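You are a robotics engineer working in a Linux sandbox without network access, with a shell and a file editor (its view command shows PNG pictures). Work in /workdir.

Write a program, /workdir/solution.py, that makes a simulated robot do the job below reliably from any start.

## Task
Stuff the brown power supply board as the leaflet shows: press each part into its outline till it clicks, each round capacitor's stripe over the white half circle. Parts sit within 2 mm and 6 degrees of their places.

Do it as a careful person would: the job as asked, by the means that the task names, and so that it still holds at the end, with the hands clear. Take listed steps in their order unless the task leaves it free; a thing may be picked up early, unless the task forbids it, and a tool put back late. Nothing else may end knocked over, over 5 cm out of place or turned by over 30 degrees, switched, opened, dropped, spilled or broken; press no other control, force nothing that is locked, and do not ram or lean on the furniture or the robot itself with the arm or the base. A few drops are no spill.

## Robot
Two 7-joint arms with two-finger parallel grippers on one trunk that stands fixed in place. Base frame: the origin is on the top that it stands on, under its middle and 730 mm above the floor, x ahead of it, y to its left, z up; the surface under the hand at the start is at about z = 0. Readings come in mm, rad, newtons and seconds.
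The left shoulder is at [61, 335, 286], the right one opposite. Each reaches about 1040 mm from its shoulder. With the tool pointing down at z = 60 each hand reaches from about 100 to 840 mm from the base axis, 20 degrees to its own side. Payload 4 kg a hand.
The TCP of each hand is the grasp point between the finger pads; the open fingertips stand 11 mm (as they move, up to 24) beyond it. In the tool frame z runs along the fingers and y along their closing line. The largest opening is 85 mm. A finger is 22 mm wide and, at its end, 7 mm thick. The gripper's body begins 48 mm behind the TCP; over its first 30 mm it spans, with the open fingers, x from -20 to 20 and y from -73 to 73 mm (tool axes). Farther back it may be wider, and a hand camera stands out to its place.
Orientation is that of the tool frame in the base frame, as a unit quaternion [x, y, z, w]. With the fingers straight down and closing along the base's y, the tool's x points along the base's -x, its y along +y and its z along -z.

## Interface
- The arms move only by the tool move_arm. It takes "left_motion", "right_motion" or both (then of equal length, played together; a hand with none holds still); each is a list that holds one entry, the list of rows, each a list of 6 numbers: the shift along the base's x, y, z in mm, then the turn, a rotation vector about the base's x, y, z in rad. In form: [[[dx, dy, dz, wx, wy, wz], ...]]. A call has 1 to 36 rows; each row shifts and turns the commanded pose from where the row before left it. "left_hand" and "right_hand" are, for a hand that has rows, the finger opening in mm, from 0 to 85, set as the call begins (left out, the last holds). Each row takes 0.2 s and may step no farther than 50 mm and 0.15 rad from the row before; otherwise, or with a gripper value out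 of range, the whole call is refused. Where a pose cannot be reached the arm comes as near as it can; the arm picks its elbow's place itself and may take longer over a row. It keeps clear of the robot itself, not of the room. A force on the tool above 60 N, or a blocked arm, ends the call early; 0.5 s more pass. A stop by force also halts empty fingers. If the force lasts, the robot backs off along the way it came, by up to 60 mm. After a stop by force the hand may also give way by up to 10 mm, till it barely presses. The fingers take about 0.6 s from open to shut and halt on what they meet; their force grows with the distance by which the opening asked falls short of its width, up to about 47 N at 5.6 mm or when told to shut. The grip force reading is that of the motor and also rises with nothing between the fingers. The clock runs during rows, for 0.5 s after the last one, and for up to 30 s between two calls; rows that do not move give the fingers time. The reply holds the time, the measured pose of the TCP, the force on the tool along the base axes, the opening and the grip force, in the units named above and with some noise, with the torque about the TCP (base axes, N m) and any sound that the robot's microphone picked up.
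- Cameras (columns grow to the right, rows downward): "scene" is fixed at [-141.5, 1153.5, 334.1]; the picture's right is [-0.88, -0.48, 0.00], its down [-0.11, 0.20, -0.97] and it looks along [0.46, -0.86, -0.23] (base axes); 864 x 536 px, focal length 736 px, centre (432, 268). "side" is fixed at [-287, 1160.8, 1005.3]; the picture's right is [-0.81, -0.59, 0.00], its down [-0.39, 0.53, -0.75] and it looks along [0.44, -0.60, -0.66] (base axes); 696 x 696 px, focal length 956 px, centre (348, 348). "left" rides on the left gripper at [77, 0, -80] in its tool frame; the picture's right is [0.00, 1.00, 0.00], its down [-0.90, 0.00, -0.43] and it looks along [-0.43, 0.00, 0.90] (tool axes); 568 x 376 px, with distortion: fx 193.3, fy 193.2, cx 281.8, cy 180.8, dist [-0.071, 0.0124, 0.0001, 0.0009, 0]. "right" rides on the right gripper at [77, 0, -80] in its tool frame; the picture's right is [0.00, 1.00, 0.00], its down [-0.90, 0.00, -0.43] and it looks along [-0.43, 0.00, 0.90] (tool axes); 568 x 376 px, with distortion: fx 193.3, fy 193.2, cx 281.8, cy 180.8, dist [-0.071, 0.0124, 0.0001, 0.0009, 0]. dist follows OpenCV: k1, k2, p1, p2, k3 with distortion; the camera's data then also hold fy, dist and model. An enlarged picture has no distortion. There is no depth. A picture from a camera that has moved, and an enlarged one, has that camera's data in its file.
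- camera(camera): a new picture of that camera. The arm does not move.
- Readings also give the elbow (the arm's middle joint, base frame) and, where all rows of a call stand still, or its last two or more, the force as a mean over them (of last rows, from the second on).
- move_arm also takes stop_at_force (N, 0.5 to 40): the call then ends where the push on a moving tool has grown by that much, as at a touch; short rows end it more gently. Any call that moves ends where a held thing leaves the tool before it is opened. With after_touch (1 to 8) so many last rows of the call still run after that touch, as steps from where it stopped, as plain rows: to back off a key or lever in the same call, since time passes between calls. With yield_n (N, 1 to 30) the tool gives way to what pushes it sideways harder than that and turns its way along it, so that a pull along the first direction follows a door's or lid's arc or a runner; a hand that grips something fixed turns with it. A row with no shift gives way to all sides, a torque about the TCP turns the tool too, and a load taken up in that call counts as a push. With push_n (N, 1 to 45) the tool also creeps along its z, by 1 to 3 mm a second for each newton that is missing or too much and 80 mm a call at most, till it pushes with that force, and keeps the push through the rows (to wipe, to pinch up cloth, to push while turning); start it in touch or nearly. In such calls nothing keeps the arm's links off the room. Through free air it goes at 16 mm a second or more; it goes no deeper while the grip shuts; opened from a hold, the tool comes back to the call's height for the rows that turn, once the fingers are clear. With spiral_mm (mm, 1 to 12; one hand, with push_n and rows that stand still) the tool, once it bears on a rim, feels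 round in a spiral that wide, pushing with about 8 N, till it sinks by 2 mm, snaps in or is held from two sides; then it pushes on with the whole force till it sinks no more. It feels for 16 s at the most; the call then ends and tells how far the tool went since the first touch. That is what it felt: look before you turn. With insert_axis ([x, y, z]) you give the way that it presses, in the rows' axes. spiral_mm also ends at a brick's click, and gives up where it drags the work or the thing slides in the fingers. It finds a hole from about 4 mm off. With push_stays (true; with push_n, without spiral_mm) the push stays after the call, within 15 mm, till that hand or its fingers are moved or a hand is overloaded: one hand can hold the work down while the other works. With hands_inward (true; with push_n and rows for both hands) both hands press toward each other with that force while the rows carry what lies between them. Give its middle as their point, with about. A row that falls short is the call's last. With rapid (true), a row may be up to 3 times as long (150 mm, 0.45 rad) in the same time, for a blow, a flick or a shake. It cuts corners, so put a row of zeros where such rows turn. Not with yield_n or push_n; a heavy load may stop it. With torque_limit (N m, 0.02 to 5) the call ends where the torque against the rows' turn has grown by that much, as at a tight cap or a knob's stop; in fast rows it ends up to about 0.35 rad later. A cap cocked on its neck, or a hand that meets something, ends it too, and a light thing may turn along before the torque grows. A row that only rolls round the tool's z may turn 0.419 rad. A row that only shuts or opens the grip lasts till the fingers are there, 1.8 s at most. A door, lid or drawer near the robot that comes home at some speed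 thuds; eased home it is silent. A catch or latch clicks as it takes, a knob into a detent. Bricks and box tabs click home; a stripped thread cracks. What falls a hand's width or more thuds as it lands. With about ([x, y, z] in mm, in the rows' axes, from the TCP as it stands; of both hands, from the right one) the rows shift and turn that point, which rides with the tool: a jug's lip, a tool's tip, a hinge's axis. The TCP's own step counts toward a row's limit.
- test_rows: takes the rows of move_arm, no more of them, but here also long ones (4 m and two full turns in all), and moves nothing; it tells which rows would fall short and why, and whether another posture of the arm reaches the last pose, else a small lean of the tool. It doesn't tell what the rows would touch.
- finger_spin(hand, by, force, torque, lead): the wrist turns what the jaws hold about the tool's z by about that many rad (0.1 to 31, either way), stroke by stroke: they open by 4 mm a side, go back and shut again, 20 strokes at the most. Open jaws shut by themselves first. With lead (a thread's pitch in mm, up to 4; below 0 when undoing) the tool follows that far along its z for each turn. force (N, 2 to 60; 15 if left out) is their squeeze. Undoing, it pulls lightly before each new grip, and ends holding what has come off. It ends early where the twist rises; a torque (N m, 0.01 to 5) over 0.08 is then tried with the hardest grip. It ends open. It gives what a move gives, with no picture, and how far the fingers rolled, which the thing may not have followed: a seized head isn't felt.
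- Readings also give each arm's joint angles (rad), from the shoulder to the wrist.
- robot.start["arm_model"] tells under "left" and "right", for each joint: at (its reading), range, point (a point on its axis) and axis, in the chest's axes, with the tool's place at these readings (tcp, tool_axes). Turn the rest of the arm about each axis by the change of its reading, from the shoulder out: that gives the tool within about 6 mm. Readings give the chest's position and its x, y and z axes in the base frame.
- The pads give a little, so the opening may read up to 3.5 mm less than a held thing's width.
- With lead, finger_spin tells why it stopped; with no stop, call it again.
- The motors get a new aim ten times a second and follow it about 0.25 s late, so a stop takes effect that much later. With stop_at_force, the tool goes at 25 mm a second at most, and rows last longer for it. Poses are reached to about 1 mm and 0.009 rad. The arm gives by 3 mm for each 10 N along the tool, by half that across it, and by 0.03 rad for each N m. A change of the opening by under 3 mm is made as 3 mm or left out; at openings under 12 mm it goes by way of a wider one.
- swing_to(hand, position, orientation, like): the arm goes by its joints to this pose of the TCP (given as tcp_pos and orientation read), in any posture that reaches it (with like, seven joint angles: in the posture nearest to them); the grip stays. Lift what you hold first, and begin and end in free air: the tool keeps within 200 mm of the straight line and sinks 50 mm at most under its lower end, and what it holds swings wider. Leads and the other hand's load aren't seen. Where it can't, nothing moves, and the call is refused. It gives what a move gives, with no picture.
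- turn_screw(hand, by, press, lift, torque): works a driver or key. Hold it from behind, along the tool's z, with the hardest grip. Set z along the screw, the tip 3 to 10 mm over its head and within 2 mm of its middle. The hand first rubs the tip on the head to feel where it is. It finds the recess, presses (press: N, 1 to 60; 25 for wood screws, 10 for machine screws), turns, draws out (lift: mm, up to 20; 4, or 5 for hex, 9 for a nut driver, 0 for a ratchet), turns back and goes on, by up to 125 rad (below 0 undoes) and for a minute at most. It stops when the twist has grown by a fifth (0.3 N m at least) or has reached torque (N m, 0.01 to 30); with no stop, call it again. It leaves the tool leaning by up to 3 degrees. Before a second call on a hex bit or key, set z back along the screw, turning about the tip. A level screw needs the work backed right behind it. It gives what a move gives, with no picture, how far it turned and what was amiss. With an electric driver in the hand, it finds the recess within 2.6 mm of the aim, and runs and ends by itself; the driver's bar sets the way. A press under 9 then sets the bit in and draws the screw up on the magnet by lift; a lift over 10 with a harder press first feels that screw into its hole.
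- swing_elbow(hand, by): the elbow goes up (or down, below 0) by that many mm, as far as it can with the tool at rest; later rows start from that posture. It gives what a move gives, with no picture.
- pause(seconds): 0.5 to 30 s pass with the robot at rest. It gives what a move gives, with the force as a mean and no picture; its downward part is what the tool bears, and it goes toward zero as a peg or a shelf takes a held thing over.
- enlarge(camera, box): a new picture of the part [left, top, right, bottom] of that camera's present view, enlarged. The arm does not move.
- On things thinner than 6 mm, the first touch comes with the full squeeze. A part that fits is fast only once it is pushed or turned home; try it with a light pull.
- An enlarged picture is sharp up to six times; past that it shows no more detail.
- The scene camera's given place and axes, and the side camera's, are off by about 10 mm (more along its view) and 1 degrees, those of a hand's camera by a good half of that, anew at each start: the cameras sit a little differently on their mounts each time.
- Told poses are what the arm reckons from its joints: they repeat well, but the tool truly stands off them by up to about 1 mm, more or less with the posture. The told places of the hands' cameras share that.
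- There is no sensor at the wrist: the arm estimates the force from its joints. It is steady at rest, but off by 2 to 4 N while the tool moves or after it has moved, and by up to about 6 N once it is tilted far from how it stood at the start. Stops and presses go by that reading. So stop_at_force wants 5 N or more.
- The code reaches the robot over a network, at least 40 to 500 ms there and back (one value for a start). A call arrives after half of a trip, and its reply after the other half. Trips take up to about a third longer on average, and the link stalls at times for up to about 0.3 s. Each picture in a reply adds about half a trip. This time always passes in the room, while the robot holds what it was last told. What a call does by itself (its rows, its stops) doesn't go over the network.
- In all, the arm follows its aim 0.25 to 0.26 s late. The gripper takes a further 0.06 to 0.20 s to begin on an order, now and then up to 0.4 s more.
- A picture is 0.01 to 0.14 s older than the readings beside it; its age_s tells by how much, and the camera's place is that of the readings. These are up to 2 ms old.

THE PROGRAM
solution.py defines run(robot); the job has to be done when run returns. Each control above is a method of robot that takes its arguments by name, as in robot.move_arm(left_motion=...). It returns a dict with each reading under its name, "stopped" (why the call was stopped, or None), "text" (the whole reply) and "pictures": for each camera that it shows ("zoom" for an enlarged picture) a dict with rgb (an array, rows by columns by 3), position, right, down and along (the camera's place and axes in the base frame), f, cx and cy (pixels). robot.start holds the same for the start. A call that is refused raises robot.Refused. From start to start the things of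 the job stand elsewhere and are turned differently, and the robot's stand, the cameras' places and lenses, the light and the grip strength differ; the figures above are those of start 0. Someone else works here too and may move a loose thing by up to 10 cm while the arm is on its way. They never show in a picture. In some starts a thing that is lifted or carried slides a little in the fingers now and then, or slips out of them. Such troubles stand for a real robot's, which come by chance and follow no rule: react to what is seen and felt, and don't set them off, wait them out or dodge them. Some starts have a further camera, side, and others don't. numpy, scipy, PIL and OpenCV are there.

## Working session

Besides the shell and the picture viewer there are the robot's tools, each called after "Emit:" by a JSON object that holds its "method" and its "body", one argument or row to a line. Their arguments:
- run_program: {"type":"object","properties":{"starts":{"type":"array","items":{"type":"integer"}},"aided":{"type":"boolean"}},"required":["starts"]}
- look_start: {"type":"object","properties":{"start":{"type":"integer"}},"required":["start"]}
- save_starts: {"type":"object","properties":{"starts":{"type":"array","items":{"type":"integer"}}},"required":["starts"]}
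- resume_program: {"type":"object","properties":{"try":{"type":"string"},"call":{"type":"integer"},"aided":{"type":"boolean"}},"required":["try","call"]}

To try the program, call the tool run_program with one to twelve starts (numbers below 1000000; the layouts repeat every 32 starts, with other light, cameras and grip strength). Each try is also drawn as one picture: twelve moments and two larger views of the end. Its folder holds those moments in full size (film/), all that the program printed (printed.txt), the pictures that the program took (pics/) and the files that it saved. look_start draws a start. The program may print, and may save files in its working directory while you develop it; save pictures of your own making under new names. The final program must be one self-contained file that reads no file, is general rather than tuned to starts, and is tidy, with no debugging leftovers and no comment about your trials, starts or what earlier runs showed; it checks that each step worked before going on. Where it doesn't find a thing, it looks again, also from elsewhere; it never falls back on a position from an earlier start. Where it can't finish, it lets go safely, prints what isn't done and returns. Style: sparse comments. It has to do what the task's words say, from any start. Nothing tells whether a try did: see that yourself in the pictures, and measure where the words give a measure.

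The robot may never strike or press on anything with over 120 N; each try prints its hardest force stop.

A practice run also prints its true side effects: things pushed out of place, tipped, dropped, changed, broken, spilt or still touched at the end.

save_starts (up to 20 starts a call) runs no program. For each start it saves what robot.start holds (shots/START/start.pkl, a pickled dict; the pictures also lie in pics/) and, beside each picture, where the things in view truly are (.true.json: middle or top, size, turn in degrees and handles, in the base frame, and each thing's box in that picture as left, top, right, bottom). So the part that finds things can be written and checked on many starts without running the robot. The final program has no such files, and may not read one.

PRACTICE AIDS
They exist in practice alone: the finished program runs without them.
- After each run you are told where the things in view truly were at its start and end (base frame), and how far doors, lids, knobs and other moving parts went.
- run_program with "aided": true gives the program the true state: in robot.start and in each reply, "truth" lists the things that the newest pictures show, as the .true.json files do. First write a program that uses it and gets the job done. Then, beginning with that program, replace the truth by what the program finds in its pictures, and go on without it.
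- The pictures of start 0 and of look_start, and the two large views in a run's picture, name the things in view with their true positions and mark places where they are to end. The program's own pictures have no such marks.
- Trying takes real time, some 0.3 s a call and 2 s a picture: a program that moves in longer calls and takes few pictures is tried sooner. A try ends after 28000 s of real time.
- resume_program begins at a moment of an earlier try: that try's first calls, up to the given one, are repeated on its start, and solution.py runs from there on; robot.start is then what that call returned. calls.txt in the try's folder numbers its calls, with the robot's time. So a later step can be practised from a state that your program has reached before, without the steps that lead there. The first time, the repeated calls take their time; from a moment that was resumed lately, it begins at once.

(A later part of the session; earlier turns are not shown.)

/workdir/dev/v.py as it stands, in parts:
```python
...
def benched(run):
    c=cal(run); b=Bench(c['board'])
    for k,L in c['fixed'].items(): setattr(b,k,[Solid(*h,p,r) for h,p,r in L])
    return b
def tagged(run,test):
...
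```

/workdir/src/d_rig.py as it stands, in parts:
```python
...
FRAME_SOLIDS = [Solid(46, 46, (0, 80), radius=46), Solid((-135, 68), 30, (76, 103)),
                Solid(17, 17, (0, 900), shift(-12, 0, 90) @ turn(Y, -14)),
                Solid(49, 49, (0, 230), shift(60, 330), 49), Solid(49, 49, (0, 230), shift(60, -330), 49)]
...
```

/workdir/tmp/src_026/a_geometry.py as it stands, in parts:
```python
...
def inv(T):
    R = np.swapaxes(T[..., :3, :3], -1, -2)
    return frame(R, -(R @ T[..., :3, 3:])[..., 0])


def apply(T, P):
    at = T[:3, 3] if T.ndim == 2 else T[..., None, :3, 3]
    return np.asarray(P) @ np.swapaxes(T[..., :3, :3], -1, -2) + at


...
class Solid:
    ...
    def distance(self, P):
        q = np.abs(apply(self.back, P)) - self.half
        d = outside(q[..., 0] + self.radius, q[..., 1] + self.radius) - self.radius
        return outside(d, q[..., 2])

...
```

```bash
cd /workdir && export OMP_NUM_THREADS=1 OPENBLAS_NUM_THREADS=1 && cat > /tmp/t.py <<'E'
exec(open('/workdir/dev/v.py').read())
b=benched('027_start9')
print(b.plane)
P=np.array([251,-270,8.])
print('local',apply(inv(b.plane),P))
for k in ('fixture','pads','leaflet','bounds'):
    print(k,[round(float(s.distance(P)),1) for s in getattr(b,k)])
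print('frame',[round(float(s.distance(P)),1) for s in FRAME_SOLIDS])
G=tagged('027_start9',lambda d:'green' in d['tag'] and 'clue' in d['tag'])
print([(k,len(v)) for k,v in G.items()])
E
python3 /tmp/t.py; cat src/g_scout.py src/h_holds.py
```

```text
[[ -0.     1.     0.   320.84]
 [ -1.    -0.     0.   309.56]
 [  0.     0.     1.     0.  ]
 [  0.     0.     0.     1.  ]]
local [579.65 -69.1    8.  ]
fixture [454.9, 448.8, 669.6, 669.7, 469.6, 469.7, 675.7, 695.2, 476.0, 503.1]
pads [133.1, 130.7, 736.1, 733.7]
leaflet [389.9, 389.9, 512.6]
bounds [489.1, 0.4, 257.4, 257.4, 382.4]
frame [322.6, 309.4, 363.6, 580.7, 151.2]
[('clue 2 green 3.41 301.7 168.8 11.0', 3), ('clue 3 green 3.06 472.7 664.0 11.0', 3), ('clue 5 green 2.97 442.6 649.5 11.0', 3), ('clue 1 green 3.16 306.3 150.3 11.0', 3), ('clue 1 green 2.17 249.3 -262.0 11.0', 2), ('clue 2 green 1.94 51.2 -50.7 11.0', 3), ('clue 1 green 1.52 249.6 -261.9 11.0', 2), ('clue 1 green 1.09 250.4 -262.7 11.0', 2), ('clue 1 green 0.75 249.3 -260.4 11.0', 2), ('clue 1 green 0.48 249.6 -261.6 11.0', 2)]


# Finding the loose parts

SIGHTS = np.r_[[-Z], slant(range(0, 360, 30), [20, 38, 55, 75, 95])]
STRONG = {'blue': 0.2, 'red': 0.2, 'green': 0.2, 'teal': 0.2, 'yellow': 0.3, 'cream': 0.3, 'brown': 0.3, 'copper': 0.3,
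          'dark': 0.35, 'any': 0.2}


class Scout:
    def __init__(self, rig, bench):
        self.rig, self.bench, self.barren = rig, bench, []

    def overview(self, place, hands=HANDS):
        """Enlarged pictures of the bench round a place, or none if no camera gets there."""
        rig, sights = self.rig, np.r_[[-Z], slant(range(0, 360, 45), [10, 20])]
        hand = self.stand(hands, place, sights, 400, 12 * np.hypot(*sights.T[:2]))
        if hand is None:
            return []
        around = aimed(-Z, (rig.pose(hand) @ rig.mount[hand])[:3, 1], place)
        return rig.close_ups(hand, apply(around, grid([-225, 225], [-170, 170], [0])), zoom=4)

    def stand(self, hands, place, sights, distance, costs):
        """Brings the camera of an empty hand to a line of sight, and tells which."""
        rig, options = self.rig, []
        for hand in hands:
            if rig.load[hand] is None:
                holder = rig.joints(OTHER[hand]) if rig.load[OTHER[hand]] else None
                Q, cost = rig.postures(hand, rig.viewpoints(hand, place, sights, distance), other=holder, travel=0.7)
                cost = cost + np.repeat(costs, len(cost) // len(costs))
                for i in np.argsort(cost)[:min(12, np.isfinite(cost).sum())]:
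                    gap = rig.gaps(hand, np.linspace(rig.joints(hand), Q[i], 10), holder).min()
                    options.append((cost[i] + 0.06 * max(10 - gap, 0), hand, Q[i]))
        for _, hand, q in sorted(options, key=lambda o: o[0])[:4]:
            try:
                rig.travel(hand, q)
            except Trouble as trouble:
                debug('stand', trouble)
                continue
            rig.call('pause', seconds=0.5)
            return hand
        return None

    def stations(self):
        x, y = self.bench.board[:2, 3]
        return [('right', (190, y - 240)), ('right', (x + 220, y - 260)), ('right', (x + 220, y - 500)), ('right', (190, y - 490)),
                ('left', (210, y - 20)), ('left', (x + 190, y)), ('left', (x + 220, y + 270)), ('left', (190, y + 270))]

    def first_survey(self):
        rig, bench, tiles, wide = self.rig, self.bench, [], []
        rig.room = bench.room()
        _TAG[0] = 'survey'
        for hand, spot in self.stations():
            tiles += self.overview(np.r_[spot, 0], [hand])
            wide.append(rig.picture(hand))
        for hand in HANDS:
            mine = [v for v in tiles + wide if v.hand == hand]
            pixels = np.vstack([cv2.blur(v.rgb, (5, 5))[::8, ::8] for v in mine])
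            _, saturation, brightness = hues(pixels, np.ones(3))
            grey = np.median(pixels[(saturation < 0.2) & (brightness > 70) & (brightness < 235)], 0)
            rig.white[hand] = grey / grey.mean()
            for view in mine:
                view.white = rig.white[hand]
        bench.find_pads(tiles)
        bench.find_leaflet(wide)
        rig.room = bench.room()
        self.follow(tiles, 34)

    def look(self, place, reach, wish):
        """A close picture of a place, along a free line of sight; wish rates each of the SIGHTS."""
        rig = self.rig
        probes = place + 0.45 * reach * np.array([0 * Z, X, Y, -X, -Y])
        eyes = (place - 185 * SIGHTS)[:, None]
        near = self.bench.solids() + [s for h in HANDS if rig.load[h] for s in rig.solids(h)]
        near = [s.entry(eyes, unit(probes - eyes)) < 178 for s in near if 0 < s.distance(place) < 185]
        costs = 12 * (np.any(near + [np.zeros((len(SIGHTS), 5))], 0).mean(1) - wish)
        order = np.array([i for i in np.argsort(costs) if eyes[i, 0, 2] > 95])
        for some, distance in [(order[:7], 185), (order[7:20], 185), (order[:20], 250), (order[20:], 210)]:
            hand = self.stand(HANDS, place, SIGHTS[some], distance, costs[some])
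            if hand:
                return rig.glance(hand, place, reach)
        raise Trouble('no camera gets a look at a part')

    def another_look(self, place, reach, views, wish=0):
        """A look from a new side."""
        before = unit([place - v.pose[:3, 3] for v in views])
        return self.look(place, reach, wish + 1.5 * np.minimum(norm(SIGHTS[:, None] - before, axis=2).min(1), 0.75))

    def identify(self, views, keys, place):
        found = max((self.bench.fit(views, KINDS[key], place) for key in keys), key=lambda f: f[0].score)
        if found[0].score < 0.85:
            found = max([found] + [self.bench.fit(views, KINDS[key], place, leaning=True) for key in keys], key=lambda f: f[0].score)
        return found

    def inspect(self, keys, place):
        """Looks whether a part of some kinds lies at a place, and notes it."""
        bench, reach, steep = self.bench, max(KINDS[key].reach for key in keys) + 8, -0.5 * SIGHTS[:, 2]
        views = [self.look(place, reach, 4 * steep)]
        views.append(self.another_look(place, reach, views, steep))
        found = self.identify(views, keys, place)
        while found[0].score > 0.3 and (len(views) < 3 or len(views) < 4 and found[0].score > SURE and lead(found) < 0.05):
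            views.append(self.another_look(found[0].middle, reach, views, steep + 0.8 * SIGHTS @ found[0].pose[:3, 2]))
            found = self.identify(views, keys, place)
        part = bench.settled(found[0])
        debug('inspect', _TAG[0], keys, place, part.kind.label, 'score %.2f lead %.2f' % (part.score, lead(found)), len(views), part.middle, part.pose[2, :3], round(self.rig.state['time']))
        rivals = [p for p in bench.loose if p.overlaps(part)]
        if part.score < SURE or any(p.score > part.score for p in rivals) or any(p.overlaps(part) for p in bench.seated):
            return None
        bench.loose = [p for p in bench.loose if p not in rivals] + [part]
        return part

    def lacking(self):
        have = [p.kind for p in self.bench.loose + self.bench.seated]
        return [key for key in KINDS for _ in range(NEEDED[key] - have.count(KINDS[key]))]

    def follow(self, tiles, most, found=lambda: False):
        """Inspects the strong clues in some pictures and those that may stand for a lacking part, till a test holds."""
        bench, tried = self.bench, []

        def repeats(key, place, among):
            return sum(norm((place - p)[:2]) < 16 and k == key for k, p in among)

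        clues = [(strength / STRONG[key] * 0.7 ** repeats(key, place, self.barren), key, place)
                 for view in tiles for key, strength, place in bench.clues(view)]
        clues.sort(key=lambda c: (c[0] < 1, max(list(CLUES).index(c[1]), 6) * (c[0] >= 1), -c[0]))
        for rank, key, place in clues:
            lacking, keys = self.lacking(), CLUES[key]
            known = min([p.solids[0].distance(np.r_[place[:2], p.middle[2]]) for p in bench.loose + bench.seated] + [99]) < 7
            wanted = rank >= (0.45 if set(keys) & set(lacking) else 1)
            if known or not wanted or repeats(key, place, tried) or len(tried) >= most or found():
                continue
            tried.append((key, place))
            _TAG[0] = 'clue %d %s %.2f %.1f %.1f %.1f' % (len(tried), key, rank, *place)
            try:
                if not self.inspect(keys + sorted(set(lacking) - set(keys)) * (len(lacking) < 3), place):
                    self.barren.append((key, place))
            except Trouble as trouble:
                debug('follow', trouble)
                continue

    def search(self, found, rounds=6):
        """Looks for lacking parts till a test holds: where one was last handled, then all over the bench, each time from elsewhere."""
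        near = self.rig.focus[:2]
        stations = sorted([spot for _, spot in self.stations()], key=lambda spot: norm(spot - near))
        for spots in [[near], stations[:3], stations[3:], stations, stations, stations][:rounds]:
            if found():
                break
            _TAG[0] = 'search'
            tiles = [v for spot in spots for v in self.overview(np.r_[spot + RANDOM.uniform(-50, 50, 2), 0])]
            self.follow(tiles, 3 + len(spots), found)
        return found()


# Choosing how to hold a part

COARSE, FINE = (np.vstack([s.points(step * (1 + i)) for i, s in enumerate(finger_solids(0)[:4:2])]) - fingertip(0) * Z
                for step in (11, 2.5))
FLIPS = turn(Z, [0, 180])


class Hold:
    """The pose of a tool in the frame of a part, the part's width there, and the gap beside each finger as it comes."""

    def __init__(self, pose, width, cost, gap=4.0, **more):
        self.pose, self.width, self.cost, self.gap, self.opening = pose, width, cost, gap, width + 2 * gap
        self.__dict__.update(more)

    def gaps(self, solids, part_pose=np.eye(4)):
        """How far the fingers and the rest of the hand keep from some solids."""
        body = np.vstack([s.points(8 if i < 4 else 16) for i, s in enumerate(hand_solids(self.opening)[4:])])
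        return [clearance(solids, apply(part_pose @ self.pose, P), 12).min() for P in (finger_cloud(FINE, self.width, self.gap), body)]


def finger_cloud(points, width, gap):
    width = np.asarray(width)[..., None, None]
    P = points + Y * (width / 2 + gap * (points[:, 1:2] > 3)) + Z * fingertip(width)
    return np.concatenate([P, P * [1, -1, 1]], -2)


def lowest_tip(T):
    """The middle of the lowest part of the shut fingertips, for some poses of the tool."""
    tips = apply(T, grid([-11, 11], [-7, 7], [fingertip(0)]))
    low = tips[..., 2:] < tips[..., 2:].min(-2, keepdims=True) + 1
    return (tips * low).sum(-2) / low.sum(-2)


def risk(gap, usual):
    return np.where(gap > 0.35 * usual, (usual / np.clip(gap, 0.1, 3 * usual)) ** 2, np.inf)


def holds(kind, R, sway=99):
    """The holds with the tool turned by R: their poses, widths, costs for how little the pads bear on, and where they bear."""
    hull = kind.hull @ R
    low, high = hull.min(0), hull.max(0)
    tips = np.c_[kind.pins, np.full(len(kind.pins), 0.3 - PIN)] @ R * [1, 0, 1]
    cells = np.vstack([grid(np.arange(low[0] + 0.4, high[0]), [0], np.arange(low[2] + 0.4, high[2])), tips])
    enter, leave = np.array([piece.span(cells @ R.T, R[:, 1]) for piece in kind.pieces]).transpose(1, 0, 2)
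    sides = np.array([np.where(leave > enter, side, -99).max(0) for side in (leave, -enter)], 'f4')
    cells, sides = cells[sides[0] > -99][:, ::2].astype('f4'), sides[:, sides[0] > -99]
    sway = int(min(sway, (high[0] - low[0]) / 2 + 7))
    spots = grid(kind.middle @ R[:, 0] + np.arange(-sway, sway + 1), np.arange(low[2] + 3, min(high[2] + 3, low[2] + 34))).astype('f4')
    bite = np.minimum(11 - np.abs(cells[:, 0] - spots[:, :1]), spots[:, 1:] - cells[:, 1])
    faces, middles, spreads, bites = [], [], [], []
    for side in sides:
        faces.append(np.where(bite > -1, side, -99).max(1))
        touch = ((bite > 1) & (side > faces[-1][:, None] - 0.35)).astype('f4')
        bites.append((touch * bite).max(1))
        touch /= touch.sum(1, keepdims=True) + 1e-6
        middles.append(touch @ cells)
        spreads.append(np.sqrt(np.maximum(touch @ (cells ** 2).sum(1) - (middles[-1] ** 2).sum(1), 0)))
    askew = np.maximum(norm(middles[0] - middles[1], axis=1) - np.ptp(spreads, axis=0), 0)
    cost = (3 / np.clip(np.min(bites, 0), 0.1, 10)) ** 2 + (1.6 / (np.mean(spreads, 0) + 0.3)) ** 2 + np.minimum(askew / 2.5, 1.7) ** 2
    good = (cost < 8) & (faces[0] + faces[1] > 6.5)
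    width, centre = (faces[0] + faces[1])[good], (faces[0] - faces[1])[good] / 2
    poses = frame(R, np.c_[spots[good, 0], centre, spots[good, 1] - fingertip(width)] @ R.T)
    return poses, width, cost[good], np.insert(np.mean(middles, 0)[good], 1, centre, 1) @ R.T


def pick_turns(part):
    """Turns of the tool in the frame of a lying part, each with a cost; the dear ones grip it askew."""
    kind, down = part.kind, -part.pose[2, :3]
    closings = [(X, 0), (Y, 0), (Z, 2)]
    if kind.round:
        level = unit(np.cross(Z, down + 1e-6 * Y))
        closings = [(turn(Z, a)[:3, :3] @ level, 0) for a in range(0, 180, 15)] + closings[2:]
    closings += [(c @ part.pose[:3, :3], 5) for c in slant(range(0, 180, 12), 90)]
    found = []
    for closing, cost in closings:
        square = [a for a in np.r_[np.eye(3), -np.eye(3)] if abs(a @ closing) < 1e-3 and a @ down > 0.57]
        steep = turn(closing, [0, 15, -15, 30, -30, 45, -45])[:, :3, :3] @ unit(down - closing * (down @ closing))
        for way in square + [a for a in steep if a @ down > 0.57 and all(a @ b < 0.995 for b in square)]:
            found.append((cost + 3 * (1 - way @ down) + 0.15 * (np.abs(way).max() < 0.999), aimed(way, closing)[:3, :3]))
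    return sorted(found, key=lambda f: f[0])


class Planner:
    def __init__(self, rig, bench):
        self.rig, self.bench = rig, bench

    def entries(self, hand, goals, way=None, backs=(70, 100, 135), beyond=3):
        """For each goal of the tool, a posture to come from along the tool or another way, and its cost."""
        rig, goals = self.rig, np.reshape(goals, (-1, 1, 4, 4))
        way = goals[..., :3, 2] if way is None else way
        Q, cost = rig.postures(hand, frame(None, -np.array(backs)[:, None] * way) @ goals, travel=0.2)
        Q, cost = Q.reshape(len(goals), -1, 7), cost.reshape(len(goals), -1) + np.arange(len(backs))
        Q, cost = Q[np.arange(len(Q)), cost.argmin(1)], cost.min(1)
        some = np.isfinite(cost)
        if some.any():
            ends, ok = rig.chain[hand].solve((frame(None, beyond * way) @ goals)[some], Q[some], rounds=12)
            ok &= (np.abs(ends - Q[some]).max(1) < 0.9) & (ends[:, 3] > 0.5) & (rig.gaps(hand, ends, at_work=True) > 5)
            cost[some] += np.where(ok, 8 * np.maximum(0.8 - ends[:, 3], 0), np.inf)
        return Q, cost

    def last_holds(self, kind, seat):
        """Holds from above with which a hand can press a part home, the cheapest first. Near its base an arm has to lean the tool."""
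        around = [s for p in self.bench.seated for s in p.solids] + [self.bench.fixture[0].moved(shift(z=1.5))]
        leans, found = np.array([0, 9, -9, 17, -17, 25, -25]), []
        turns = (turn(Z, range(0, 360, 30 if kind.round else 90)) @ turn(X, 180))[:, None] @ turn(Y, leans)
        for hand in HANDS:
            efforts = self.entries(hand, seat @ shift(z=kind.high[2] / 2) @ turns @ shift(z=-23), -Z, (100, 140), 14)[1]
            for options, costs in zip(turns, 0.06 * efforts.reshape(len(turns), -1) + (leans / 22) ** 2):
                if np.isinf(costs.min()):
                    continue
                poses, widths, cost, bearing = holds(kind, options[costs.argmin(), :3, :3], sway=7)
                gap = clearance(around, apply(seat @ poses, finger_cloud(COARSE, widths, 2.5)), 12).min(1)
                cost = cost + costs.min() + risk(gap, 2.2) + (norm(bearing[:, :2] - kind.middle[:2], axis=1) / 4) ** 2
                cost = cost + (((kind.middle - poses[:, :3, 3]) * poses[:, :3, 0]).sum(1) / 14) ** 2
                height = (poses[:, :3, 3] * poses[:, :3, 2]).sum(1) + fingertip(widths)
                height = height / poses[:, 2, 2]
                best = {round(height[i]): i for i in np.argsort(-cost) if np.isfinite(cost[i])}
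                found += [Hold(flip @ poses[i], widths[i], cost[i], hand=hand, seat=seat @ flip, height=height[i])
                          for i in best.values() for flip in FLIPS[:2 - kind.keyed]]
        return sorted(found, key=lambda h: h.cost)

    def takings(self, first, lasts):
        """The best of the last holds that keep clear of the giving hand's hold, each with its cost and the postures to meet in."""
        giver = [s.moved(first.pose) for opening in (first.width, first.width + 9) for s in hand_solids(opening)]
        lasts, found = [h for h in lasts if h.hand != first.hand], []
        if lasts:
            poses, widths, cost = (np.array([getattr(h, key) for h in lasts]) for key in ('pose', 'width', 'cost'))
            cost = cost + risk(clearance(giver[:6], apply(poses, finger_cloud(COARSE, widths, 4)), 12).min(1), 1.0)
            for i in np.argsort(cost)[:min(12, np.isfinite(cost).sum())]:
                fingers, body = lasts[i].gaps(giver)
                found.append((lasts[i].cost + risk(fingers, 1.0) + risk(body, 4), lasts[i]))
        return sorted([f for f in found if np.isfinite(f[0])], key=lambda f: f[0])

    def meeting(self, first, last):
        """Where one hand can offer a part to the other one: the giver's posture, or None."""
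        rig, side = self.rig, 1 if last.hand == 'right' else -1
        ways = slant(side * np.array([50, 90, 130]), [25, 45, 65, 90])
        turns = (aimed(ways, X + 0.1 * Z)[:, None] @ turn(Z, range(0, 360, 20)) @ frame(last.pose[:3, :3].T)).reshape(-1, 4, 4)
        giving, taking = turns[:, :3, :3] @ first.pose[:3, 2], turns[:, :3, :3] @ last.pose[:3, 2]
        cost = 2 * norm(unit(taking - giving) - side * Y, axis=1) + 2 * np.maximum(giving[:, 2] + 0.5, 0)
        turns, cost = turns[np.argsort(cost)[:30]], np.sort(cost)[:30]
        for place in [(320, -10, 165), (340, 0, 240), (400, -60, 300)]:
            poses = shift(*place) @ turns
            giver, giving = rig.postures(first.hand, poses @ first.pose, margin=18, travel=0.2)
            taker, taking = self.entries(last.hand, poses @ last.pose, backs=(75,))
            for i in np.argsort(cost + giving + taking)[:6]:
                if np.isfinite(giving[i] + taking[i]) and rig.gaps(last.hand, taker[i], giver[i])[0] > 3:
                    return giver[i]
        return None

    def way_out(self, part, hold):
        """A direction in which a gripped part comes free, and its cost."""
        around = self.bench.solids([part])
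        P = apply(part.pose, np.vstack([part.kind.faces[::3, :3], apply(hold.pose, finger_cloud(COARSE, hold.width, 0))]))
        ways = np.r_[[Z, -(part.pose @ hold.pose)[:3, 2]], -slant(range(0, 360, 30), [25, 55, 85])]
        legs = np.array([(3, 0), (7, 0), (12, 0), (18, 0), (25, 0), (25, 8), (25, 18), (25, 30)])
        before = np.minimum(clearance(around, P, 3), 1.0)
        moved = P + (legs[:, :1] * ways[:, None] + legs[:, 1:] * Z)[:, :, None]
        scrape = np.maximum(before - clearance(around, moved, 3), 0).max((1, 2))
        cost = np.maximum(scrape - 0.5, 0) + 0.5 * (1 - ways[:, 2])
        return ways[cost.argmin()], cost.min()

    def picks(self, part, lasts, R, base):
        """The most promising picks with one turn of the tool."""
        bench, found = self.bench, []
        poses, widths, cost, _ = holds(part.kind, R)
        above = apply(part.pose @ poses, finger_cloud(COARSE[COARSE[:, 2] > -1], widths, 2))[..., 2].min(1) > 0.5
        poses, widths, cost = poses[above], widths[above], cost[above]
        around, gaps = bench.solids([part]) + [bench.table.moved(shift(z=-1))], np.array([4.5, 2.5, 1.3])
        room = np.array([risk(clearance(around, apply(part.pose @ poses, finger_cloud(COARSE, widths, g)), 5).min(1), 1.4) for g in gaps])
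        choice = (room + (1.3 / gaps[:, None]) ** 2).argmin(0)
        room = room[choice, np.arange(len(poses))]
        cost = cost + base + room + (1.3 / gaps[choice]) ** 2
        if not np.isfinite(cost).any():
            return found
        top = apply(poses, finger_cloud(COARSE[COARSE[:, 2] > -15], widths, 0))[..., 2].max(1)
        for hand in HANDS:
            onward = {'move': 0 * top + 3.5 + 3 * part.moves}
            if base < 2:
                onward['give'] = np.min([h.cost + risk(h.height - top, 1.0) for h in lasts if h.hand != hand] + [top + np.inf], 0)
            for flip, effort in zip(FLIPS, self.entries(hand, part.pose @ poses[cost.argmin()] @ FLIPS)[1]):
                for aim, more in onward.items():
                    total = cost + more + 0.06 * effort
                    best = np.argsort(total)[:np.isfinite(total).sum()]
                    best = best[np.sort(np.unique(top[best].round(), return_index=True)[1])][:3]
                    found += [Hold(poses[i] @ flip, widths[i], total[i], gaps[choice[i]], hand=hand, aim=aim, room=room[i], onward=more[i])
                              for i in best]
        return found

    def complete(self, part, pick, lasts, limit):
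        """Checks a pick closely and adds what that shows to its cost, as long as this keeps under a limit."""
        goal = part.pose @ pick.pose
        fingers, body = pick.gaps(self.bench.solids([part]) + [self.bench.table.moved(shift(z=-1))], part.pose)
        pick.cost += risk(fingers, 1.4) - pick.room + risk(body, 3)
        pick.cost += sum(4 for hand, T in part.tried if hand == pick.hand and max(apart(T, goal)) < 12)
        if pick.cost < limit:
            (pick.entry,), (effort,) = self.entries(pick.hand, goal)
            pick.out, scrape = self.way_out(part, pick)
            pick.cost += scrape + 0.01 * effort
        if pick.cost < limit and pick.aim == 'give':
            rest, pick.cost = pick.cost - pick.onward, np.inf
            for cost, last in self.takings(pick, lasts)[:4]:
                if rest + cost < limit and self.meeting(pick, last) is not None:
                    pick.cost = rest + cost
                    break

    def plan(self, part, lasts):
        """The best way to pick a part up: to seat it, to give it to the other hand or to move it. None if there is none."""
        best, limit, turns = None, 40, pick_turns(part)
        found = [Hold(h.pose, h.width, h.cost, gap, hand=h.hand, aim='seat', room=-(1.3 / gap) ** 2, seat=h.seat)
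                 for h in lasts if part.pose[2, :3] @ h.pose[:3, 2] < -0.7 for gap in (4.5, 2.5)]
        for low, high, enough in [(0, 0.1, 3.2), (0.1, 4.9, 8), (4.9, 99, 99)]:
            found += [p for base, R in turns if low <= base + 1e-6 < high for p in self.picks(part, lasts, R, base)]
            for pick in sorted(found, key=lambda p: p.cost)[:250]:
                if pick.cost < limit:
                    self.complete(part, pick, lasts, limit)
                if pick.cost < limit:
                    best, limit = pick, pick.cost - 0.15
            found = []
            if best and best.cost < enough + 1.5 * (best.aim == 'move'):
                break
        return best

    def offer(self, first, lasts):
        for _, last in self.takings(first, lasts)[:6]:
            posture = self.meeting(first, last)
            if posture is not None:
                return posture
        raise Trouble('the other hand cannot take a part')

    def taking(self, first, lasts, part):
        """The best hold with which the other hand can take a part as it is offered, and the posture to come from."""
        rig, options = self.rig, []
        for cost, last in self.takings(first, lasts):
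            (entry,), (effort,) = self.entries(last.hand, part.pose @ last.pose, backs=(75,))
            if np.isfinite(effort) and rig.gaps(last.hand, entry, rig.joints(first.hand))[0] > 0:
                away = max(apart(rig.pose(last.hand), part.pose @ last.pose @ shift(z=-75))) > 12
                options.append((cost + 0.03 * effort + 0.5 * away, last, entry))
        return min(options, key=lambda o: o[0])[1:] if options else (None, None)

    def resting(self, hand):
        """A pose for a held part on a free spot that both hands reach, and the posture to come from."""
        bench, load = self.bench, self.rig.holding(hand)
        kind, along = load.kind, load.pose[2, :3]
        downs = np.array([Z, -Z, unit(along * [1, 1, 0] + 1e-6 * X)] if kind.round else [Z, -Z, X, -X, Y, -Y])
        down = downs[np.argmax(downs @ along - 0.3 * (downs[:, 2] < -0.9))]
        turns = turn(Z, range(0, 360, 30)) @ turn(X, 180) @ inv(aimed(down, X + 0.3 * Y + 0.2 * Z))
        spots = grid(np.arange(260, 560, 20), np.arange(-160, 200, 20), [0])
        ring = spots[:, None] + 50 * slant(range(0, 360, 30), 90)
        spots = spots + bench.ground(spots)[:, None] * Z
        level = np.abs(bench.ground(ring) - spots[:, 2:]).max(1) < 1
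        free = clearance([s for s in bench.solids() if s not in bench.pads], spots + 15 * Z, 90)
        cost = norm(spots[:, :2] - [400, 0], axis=1) - 4 * free + 300 * ~level + 12 * spots[:, 2] + RANDOM.uniform(0, 20, len(spots))
        for spot in spots[np.argsort(cost)[:12]]:
            poses = np.array([kind.rested(T, spot) for T in turns])
            entries, effort = self.entries(hand, poses @ inv(load.pose), -Z)
            if np.isfinite(effort.min()):
                return poses[effort.argmin()], entries[effort.argmin()]
        raise Trouble('there is no spot to lay a part on')

    def dragging(self, part):
        """How shut fingers can drag a part toward free space: the hand, its pose on the part, the posture to come from, and the way."""
        around, P = self.bench.solids([part]), apply(part.pose, part.kind.faces[::3, :3])
        ways = slant(range(0, 360, 20), 90)
        room = sum(clearance(around, P[P[:, 2] >= part.middle[2]] + far * ways[:, None], 5).min(1) for far in (8, 20, 35))
        way = ways[np.argmax(room + 2 * ways @ unit([380, 100, 0] - part.middle) + RANDOM.uniform(0, 2, len(ways)))]
        top, aside = np.r_[part.middle[:2], P[:, 2].max()], grid(range(-12, 13, 6), range(-12, 13, 6), [0])
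        turns = aimed(np.r_[[-Z], slant(range(0, 360, 45), [20, 35])], X)[:, None] @ turn(Z, range(0, 360, 30))
        turns, fingers = turns.reshape(-1, 4, 4), finger_cloud(COARSE, 0, 0)
        goals = (frame(None, top + aside)[:, None] @ frame(None, -lowest_tip(turns)) @ turns).reshape(-1, 4, 4)
        clouds = apply(goals, fingers)
        cost = risk(clearance(around, clouds, 8).min(1), 2) + 10 * (1 + goals[:, 2, 2]) + norm(aside, axis=1).repeat(len(turns)) / 6
        cost[part.solids[0].distance(clouds - 1.5 * Z).min(1) > -0.5] = np.inf
        some, options = np.argsort(cost * RANDOM.uniform(1, 3, len(cost)))[:300], []
        for hand in HANDS:
            entries, effort = self.entries(hand, goals[some], -Z)
            best = np.argmin(cost[some] + 0.1 * effort)
            options.append((cost[some[best]] + 0.1 * effort[best], hand, goals[some[best]], entries[best], way))
        cost, *best = min(options, key=lambda o: o[0])
        if np.isinf(cost):
            raise Trouble(f'a {part.kind.name} is out of reach')
        return best
```

```bash
cd /workdir && cat src/i_job.py src/j_run.py
```

```text
# The job

class Job:
    def __init__(self, rig):
        self.rig = rig
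        rig.room = [Solid(3000, 3000, (-100, 60)), Solid((0, 400), 2000, (0, 320), shift(450) @ turn(Y, 31)), Solid((680, 900), 2000, (0, 2000))]
        self.bench, self.scout, self.planner, self.lacking = None, None, None, 0

    def prepare(self):
        _TAG[0] = 'cal'
        for _ in range(3):
            with suppress(Trouble, self.rig.robot.Refused):
                self.bench = Bench(calibrate(self.rig, find_board(self.rig)))
                break
        else:
            raise Hopeless('the board and its holes were not made out')
        self.scout, self.planner = Scout(self.rig, self.bench), Planner(self.rig, self.bench)
        self.scout.first_survey()
        self.lacking = len(self.scout.lacking())

    def held(self, hand):
        return self.rig.holding(hand).moved(self.rig.pose(hand))

    def hold(self, hand, gap=4.0):
        return Hold(inv(self.rig.holding(hand).pose), self.rig.opening(hand) + 0.3, 0, gap, hand=hand)

    def rise(self, hand):
        """Lifts a hand straight out of the clutter."""
        height = self.rig.pose(hand)[2, 3]
        top = max([45] + [p.middle[2] + p.kind.high[2] / 2 for p in (self.bench.seated if self.bench else [])])
        if height < top + 70:
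            self.rig.step(hand, (top + 75 - height) * Z, pace=20)

    def approach(self, hand, goal, way, guarded=30):
        """Brings the tool to a goal, the last stretch gently and along a given way. Tells how far short a touch stopped it."""
        rig, near = self.rig, shift(*-guarded * way) @ goal
        stopped = rig.line(hand, near, pace=25, rest=2, stop_at_force=14)
        if stopped or max(apart(rig.pose(hand), near)) > 3:
            raise Trouble(f'the {hand} hand does not get near: {stopped}')
        stopped = rig.line(hand, goal, pace=5, rest=2, stop_at_force=7)
        short = (goal - rig.pose(hand))[:3, 3] @ way
        debug('approach', hand, (goal - rig.pose(hand))[:3, 3], round(apart(goal, rig.pose(hand))[1], 2), rig.force(hand), bool(stopped))
        if stopped:
            rig.step(hand, -1.0 * way)
        return short

    def grip(self, hand, width):
        self.rig.fingers(hand, 0, rest=6)
        debug('grip', hand, round(width, 1), self.rig.opening(hand), self.rig.state[hand + '_gripper_force'], self.rig.force(hand))
        return abs(self.rig.opening(hand) - width + 0.8) < 3.2

    def own_view(self, hand, part):
        view = self.rig.glance(hand, part.middle, part.kind.reach + (4 if self.rig.load[hand] else 8))
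        view.slack = 0.05
        return view

    def in_hand(self, hand):
        """A held part as the hand's own camera shows it."""
        _TAG[0] = 'load'
        part = self.held(hand)
        view = self.own_view(hand, part)
        axes = aimed(part.middle - view.pose[:3, 3], view.tool[:3, 1])[:3, :3]
        seen = self.bench.track([view], part, (1.5, 0.4, 0.3, 1, 2.5, 1), axes)[0]
        debug('load', hand, 'score %.2f' % seen.score, np.round(seen.apart(part), 1), (seen.middle - part.middle) @ axes, versus(part))
        keep(seen, [view], part)
        return seen

    def pick(self, part, hold):
        rig, bench, hand = self.rig, self.bench, hold.hand
        rig.focus = part.middle
        rig.fingers(hand, hold.opening, rest=1)
        part.tried.append((hand, part.pose @ hold.pose))
        rig.travel(hand, hold.entry)
        rig.call('pause', seconds=0.5)
        _TAG[0] = 'hover'
        view = self.own_view(hand, part)
        seen = bench.track([view], part, (1.3, 1.3, 0.5, 1.5, 1.5, 2.5))[0]
        # A capacitor that has only rolled is gripped as was planned.
        lying = seen.pose @ turn(Z, part.kind.round * twist_between(inv(part.pose) @ seen.pose, np.eye(4)))
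        far, angle = seen.apart(part)[0], apart(lying, part.pose)[1]
        debug('hover', 'score %.2f' % seen.score, seen.middle - part.middle, round(angle, 1), versus(seen))
        keep(seen, [view], part)
        (bench.seated if part in bench.seated else bench.loose).remove(part)
        goal, begin = lying @ hold.pose, rig.pose(hand)
        try:
            if seen.score < 0.45 or far > 4 or angle > 8:
                raise Trouble('a part does not lie as it did')
            if self.approach(hand, goal, goal[:3, 2]) > 2:
                raise Trouble('the fingers met something')
            if not self.grip(hand, hold.width):
                rig.fingers(hand, hold.opening)
                raise Trouble('a grip missed')
        except Trouble:
            rig.line(hand, begin, pace=15)
            self.rise(hand)
            if self.revisit(part) and len(part.tried) > 1:
                self.scout.follow(self.scout.overview(part.middle * [1, 1, 0]), 4)
            raise
        rig.load[hand] = seen.moved(inv(rig.pose(hand)))
        rig.step(hand, 25 * hold.out, pace=6, rest=0)
        self.rise(hand)

    def revisit(self, part):
        """Looks anew where a part was, and notes it if it is there."""
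        _TAG[0] = 'revisit'
        again = self.scout.inspect([key for key in KINDS if KINDS[key] is part.kind], part.middle)
        if again:
            again.moves, again.tried = part.moves, part.tried
        return again

    def drag(self, part):
        """Shifts a part that cannot be gripped where it lies."""
        rig = self.rig
        self.bench.loose.remove(part)
        rig.focus, part.tried, part.moves = part.middle, [], part.moves + 1
        try:
            hand, goal, entry, way = self.planner.dragging(part)
            debug('drag', part.kind.label, part.middle, hand, way)
            rig.fingers(hand, 0, rest=1)
            rig.travel(hand, entry)
            self.approach(hand, shift(z=-5) @ goal, -Z)
            rig.rows(hand, np.zeros((4, 6)), push_n=7)
            rig.step(hand, 35 * way, pace=3, push_n=7, stop_at_force=20)
            part.middle = part.middle + (rig.pose(hand) - goal)[:3, 3] * [0.5, 0.5, 0]
            self.rise(hand)
        finally:
            self.revisit(part)

    def put_down(self, hand, moves=0):
        """Lays a held part on a free spot that both hands reach."""
        rig, load = self.rig, self.rig.holding(hand)
        pose, entry = self.planner.resting(hand)
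        rig.travel(hand, entry)
        part = Part(load.kind, pose)
        part.moves = moves
        self.approach(hand, shift(z=-4) @ pose @ inv(load.pose), -Z)
        rig.fingers(hand, rig.opening(hand) + 12)
        rig.load[hand] = None
        self.rise(hand)
        self.revisit(part)

    def measure(self, holder, views, twins=True):
        """Fits a held part to the other camera's views and the hand's own. Gives the fits as the other arm has them."""
        rig, part = self.rig, self.held(holder)
        own = self.own_view(holder, part)
        own.slack = 1.2
        for view in views:
            view.slack = 0.3
        found = self.bench.track(views + [own], part, (2.5, 2.5, 2.5, 4, 4, 4), twins=twins)
        best = found[0]
        debug('measure', holder, len(views), 'score %.2f lead %.2f' % (best.score, lead(found)), best.middle - part.middle, round(best.apart(part)[1], 1), versus(best))
        keep(best, views + [own], part)
        if best.score > 0.3:
            rig.load[holder] = best.moved(inv(own.tool) @ shift(*-best.offset))
        return found

    def examine(self, holder, views=()):
        """Looks at a held part with the other camera till it is sure which way round it is."""
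        views, rig = list(views), self.rig
        for count in range(4):
            part = self.held(holder)
            wish = 0.6 * SIGHTS @ part.pose[:3, 2] - np.abs(SIGHTS @ part.pose[:3, 2]) + part.kind.round * np.abs(SIGHTS @ part.pose[:3, 1])
            if count or not views:
                _TAG[0] = 'examine'
                own = View(None, 0, (0, 0), rig.pose(holder) @ rig.mount[holder])
                views.append(self.scout.another_look(part.middle, part.kind.reach + 6, views + [own], wish))
            found = self.measure(holder, views)
            if lead(found) > 0.06 and found[0].score > SURE:
                break
        if found[0].score < 0.3:
            raise Trouble('a held part is not made out')
        return views, found[0]

    def show(self, hand):
        """Holds a part up between the arms and measures how it sits in the fingers."""
        ways = slant(90 if hand == 'right' else -90, [0, 25, 50])
        self.rig.reach(hand, (aimed(ways, X, [330, 0, 200])[:, None] @ turn(Z, range(0, 360, 30))).reshape(-1, 4, 4))
        self.examine(hand)

    def hand_over(self, giver, lasts):
        """Passes a part to the other hand, and gives that hand's hold."""
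        rig, planner, taker = self.rig, self.planner, OTHER[giver]
        for _ in range(3):
            rig.travel(giver, planner.offer(self.hold(giver), lasts))
            views, part = self.examine(giver)
            for _ in range(3):
                last, entry = planner.taking(self.hold(giver), lasts, part)
                if last is None:
                    break
                if max(apart(rig.pose(taker), part.pose @ last.pose @ shift(z=-75))) < 12 and len(views) > 1:
                    return self.take(giver, last, part)
                rig.fingers(taker, last.opening, rest=1)
                rig.travel(taker, entry)
                rig.call('pause', seconds=0.5)
                _TAG[0] = 'taker'
                views.append(rig.glance(taker, part.middle, part.kind.reach + 6))
                part = self.measure(giver, views)[0]
        raise Trouble('the hands do not meet')

    def take(self, giver, last, part):
        rig, taker, goal = self.rig, last.hand, part.pose @ last.pose
        rig.fingers(taker, last.opening, rest=1)
        if self.approach(taker, goal, goal[:3, 2]) > 1.5 or not self.grip(taker, last.width):
            rig.fingers(taker, last.opening)
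            rig.step(taker, -70 * goal[:3, 2], pace=15)
            last.cost += 2
            raise Trouble('the taking hand did not get hold')
        rig.load[taker], rig.load[giver] = part.moved(inv(goal)), None
        rig.fingers(giver, rig.opening(giver) + 9)
        rig.step(giver, -25 * rig.pose(giver)[:3, 2], pace=6, rest=0)
        rig.step(giver, -45 * rig.pose(giver)[:3, 2], pace=15, rest=3)
        _TAG[0] = 'giver'
        self.examine(taker, [rig.glance(giver, part.middle, part.kind.reach + 6)])
        return last

    def push(self, hand, most):
        """Presses straight down, harder step by step, till something snaps in or gives way."""
        rig, start, zero = self.rig, self.rig.pose(hand), self.rig.force(hand)
        force, total, moved, by = 0 * Z, 0 * Z, 0 * Z, -2.2 * Z
        for _ in range(20):
            if 'snap' in rig.heard or force[2] > most or moved[2] < -5.5:
                break
            stopped = rig.step(hand, by, pace=2, rest=2)
            total, moved, force = total + by, (rig.pose(hand) - start)[:3, 3], rig.force(hand) - zero
            debug(' push', moved, force, total, stopped, rig.heard)
            if stopped:
                return 'snap' in rig.heard
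            # The arm gives more along the tool than across it; this keeps the force upright.
            by = 0.2 * force * [1, 1, 0] + (total - moved) * min(5.5 / max(force[2], 1), 1.5)
            by = by if by[2] < -1 else -2.2 * Z
        rig.step(hand, moved - total, pace=5)
        return 'snap' in rig.heard

    def feel(self, hand, seat, offset):
        """Sets a held part on its place and feels for the holes. Tells whether the pins went in."""
        rig = self.rig
        if self.approach(hand, shift(*offset, PIN + 1.5) @ seat @ self.hold(hand).pose, -Z, guarded=22) > 2:
            return False
        rig.heard = ''
        stopped = rig.rows(hand, np.zeros((2, 6)), push_n=4, spiral_mm=3, insert_axis=[0, 0, -1]) or ''
        *aside, height = (self.held(hand).pose - seat)[:3, 3]
        debug('spiral', apply(inv(seat), self.held(hand).pose[:3, 3]), rig.force(hand), [l[-30:] for l in rig.state['text'].splitlines() if 'first touch' in l], (stopped or '')[22:-46], rig.heard)
        return 'snap' in rig.heard or norm(aside) < 3.5 and height < (PIN + 0.5 if 'sank' in stopped else PIN / 2)

    def insert(self, hand, seat):
        rig, bench, kind = self.rig, self.bench, self.held(hand).kind
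        for count, offset in enumerate([(0, 0), (0, 0), (0, 0), (2.5, 0), (-2.5, 0), (0, 2.5), (0, -2.5)]):
            if count in (1, 2):
                self.show(hand)
            hold = self.hold(hand, gap=0.5)
            (entry,), (cost,) = self.planner.entries(hand, seat @ hold.pose, -Z, (70, 100, 140))
            if np.isinf(cost) or min(hold.gaps([p.solids[0] for p in bench.seated], seat)) < -0.5:
                raise Trouble('a part cannot be seated as it is held')
            rig.travel(hand, entry)
            far, angle = self.in_hand(hand).apart(self.held(hand))
            if (far < 1 and angle < 4 or count >= 2) and self.feel(hand, seat, offset):
                break
            self.rise(hand)
        else:
            self.lacking = 0
            raise Trouble('the pins do not find their holes')
        if kind.round and 'snap' not in rig.heard:
            twist = twist_between(self.in_hand(hand).pose, seat)
            debug('twist', round(twist, 1))
            if abs(twist) > 1.2:
                rig.line(hand, seat @ turn(Z, np.clip(twist, -8, 8)) @ inv(seat) @ rig.pose(hand), rest=2)
        home, lean = self.push(hand, 30), rig.pose(hand)[:3, :3]
        rig.load[hand] = None
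        rig.fingers(hand, rig.opening(hand) + 5)
        self.rise(hand)
        self.confirm(hand, Part(kind, seat), home, lean)

    def confirm(self, hand, part, home, lean):
        """Notes a part as seated if it has clicked, or does under a harder press, and its stripe is where it belongs."""
        _TAG[0] = 'seated'
        bench, view = self.bench, self.own_view(hand, part)
        found = bench.track([view], part, (1.5, 1.5, 0.8, 2, 2, 2), twins=part.kind.round)
        seen = found[0]
        debug('seated', home, 'score %.2f lead %.2f' % (seen.score, lead(found)), seen.middle - part.middle, round(seen.apart(part)[1], 1), 'twist %.1f' % twist_between(seen.pose, part.pose), versus(seen))
        keep(seen, [view], part)
        turned = part.kind.round and seen.score > SURE and lead(found) > 0.1 and abs(twist_between(seen.pose, part.pose)) > 5.3
        if turned or not home and (seen.score < 0.3 or seen.apart(part)[0] > 6 or not self.press(hand, seen, lean)):
            if not self.revisit(part) and seen.score > SURE:
                bench.loose.append(seen)
            raise Trouble('a part did not click home as it should')
        bench.seated.append(part)
        self.rig.room = bench.room()

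    def press(self, hand, part, lean):
        """Presses a part home with the tips of the shut fingers."""
        rig = self.rig
        rig.fingers(hand, 0)
        top = apply(part.pose, np.r_[part.kind.pins.mean(0), part.kind.high[2]])
        goal = frame(lean, top - lowest_tip(frame(lean)) - 5 * Z)
        home = self.approach(hand, goal, -Z) < 9 and self.push(hand, 50)
        self.rise(hand)
        return home

    def choose(self, kind, lasts):
        """The part to move next, one of this kind or one that is in the way, and the hold for it, if there is one."""
        bench, scout, planner = self.bench, self.scout, self.planner
        scout.search(lambda: len(scout.lacking()) <= self.lacking, rounds=3)
        if not scout.search(lambda: any(p.kind is kind for p in bench.loose)):
            raise Hopeless(f'a {kind.name} was not found')
        self.lacking = len(scout.lacking())
        strays = [p for p in bench.loose if bench.on_board(p.middle)]
        wanted, options = strays[:1] or [p for p in bench.loose if p.kind is kind], []
        for part in wanted:
            hold = len(part.tried) < 4 and planner.plan(part, lasts if part.kind is kind else [])
            options += [(part, hold)] if hold else []
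            if hold and hold.cost < 3:
                break
        if options:
            return min(options, key=lambda o: o[1].cost)
        # Where dragging has not freed it, even a seated neighbour has to make room.
        stuck = wanted[0]
        for part in sorted(bench.loose + bench.seated * (stuck.moves > 1), key=lambda p: p.solids[0].distance(stuck.middle)):
            hold = part not in wanted and part.solids[0].distance(stuck.middle) < 50 and planner.plan(part, [])
            if hold:
                return part, hold
        return stuck, None

    def todo(self):
        taken = [p.pose[:3, 3] for p in self.bench.seated] if self.bench else []
        return [slot for slot in SLOTS if not any(norm(at - self.bench.seat(slot)[:3, 3]) < 1 for at in taken)]

    def stuff(self, slot):
        rig, kind, seat = self.rig, KINDS[slot[0]], self.bench.seat(slot)
        lasts = self.planner.last_holds(kind, seat)
        for _ in range(20):
            try:
                self.recover()
                part, hold = self.choose(kind, lasts)
                if hold is None:
                    self.drag(part)
                    continue
                debug('==', slot, round(rig.state['time']), part.kind.label, part.middle, hold.hand, hold.aim, 'cost %.1f w %.1f gap %.1f' % (hold.cost, hold.width, hold.gap), hold.pose[:3, 1], 'down', (part.pose @ hold.pose)[:3, 2])
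                self.pick(part, hold)
                if hold.aim == 'move':
                    self.put_down(hold.hand, part.moves + 1)
                    continue
                if hold.aim == 'give':
                    hold = self.hand_over(hold.hand, lasts)
                else:
                    self.show(hold.hand)
                hold.cost += 1
                return self.insert(hold.hand, hold.seat)
            except (Trouble, rig.robot.Refused) as trouble:
                debug('TROUBLE', round(rig.state['time']), trouble)
        raise Hopeless(f'a {kind.name} could not be seated')

    def recover(self):
        """Leaves both hands empty and in free air."""
        for hand in HANDS:
            self.rise(hand)
        for hand in HANDS:
            if self.rig.load[hand]:
                self.put_down(hand)

    def finish(self):
        """Lets go of what is held and takes the hands away."""
        rig = self.rig
        for _ in range(3):
            with suppress(Trouble, rig.robot.Refused):
                self.recover()
                for hand in HANDS:
                    rig.park(hand)
                return
        for hand in HANDS:
            if rig.load[hand]:
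                rig.step(hand, -rig.pose(hand)[2, 3] * Z, stop_at_force=7)
                rig.fingers(hand, rig.opening(hand) + 12)
                self.rise(hand)


def run(robot):
    job = Job(Rig(robot))
    try:
        job.prepare()
        dump(job)
        for _ in range(2 * len(SLOTS)):
            if job.todo():
                job.stuff(job.todo()[0])
    except (Trouble, Hopeless, robot.Refused) as trouble:
        print(f'Stopped: {trouble}.')
    finally:
        job.finish()
    debug('END', len(SLOTS) - len(job.todo()), 'cpu', _time.process_time(), 'time', job.rig.state['time'])
    print('Not seated: ' + ', '.join(KINDS[slot[0]].name for slot in job.todo()) if job.todo() else 'All parts are seated.')
```

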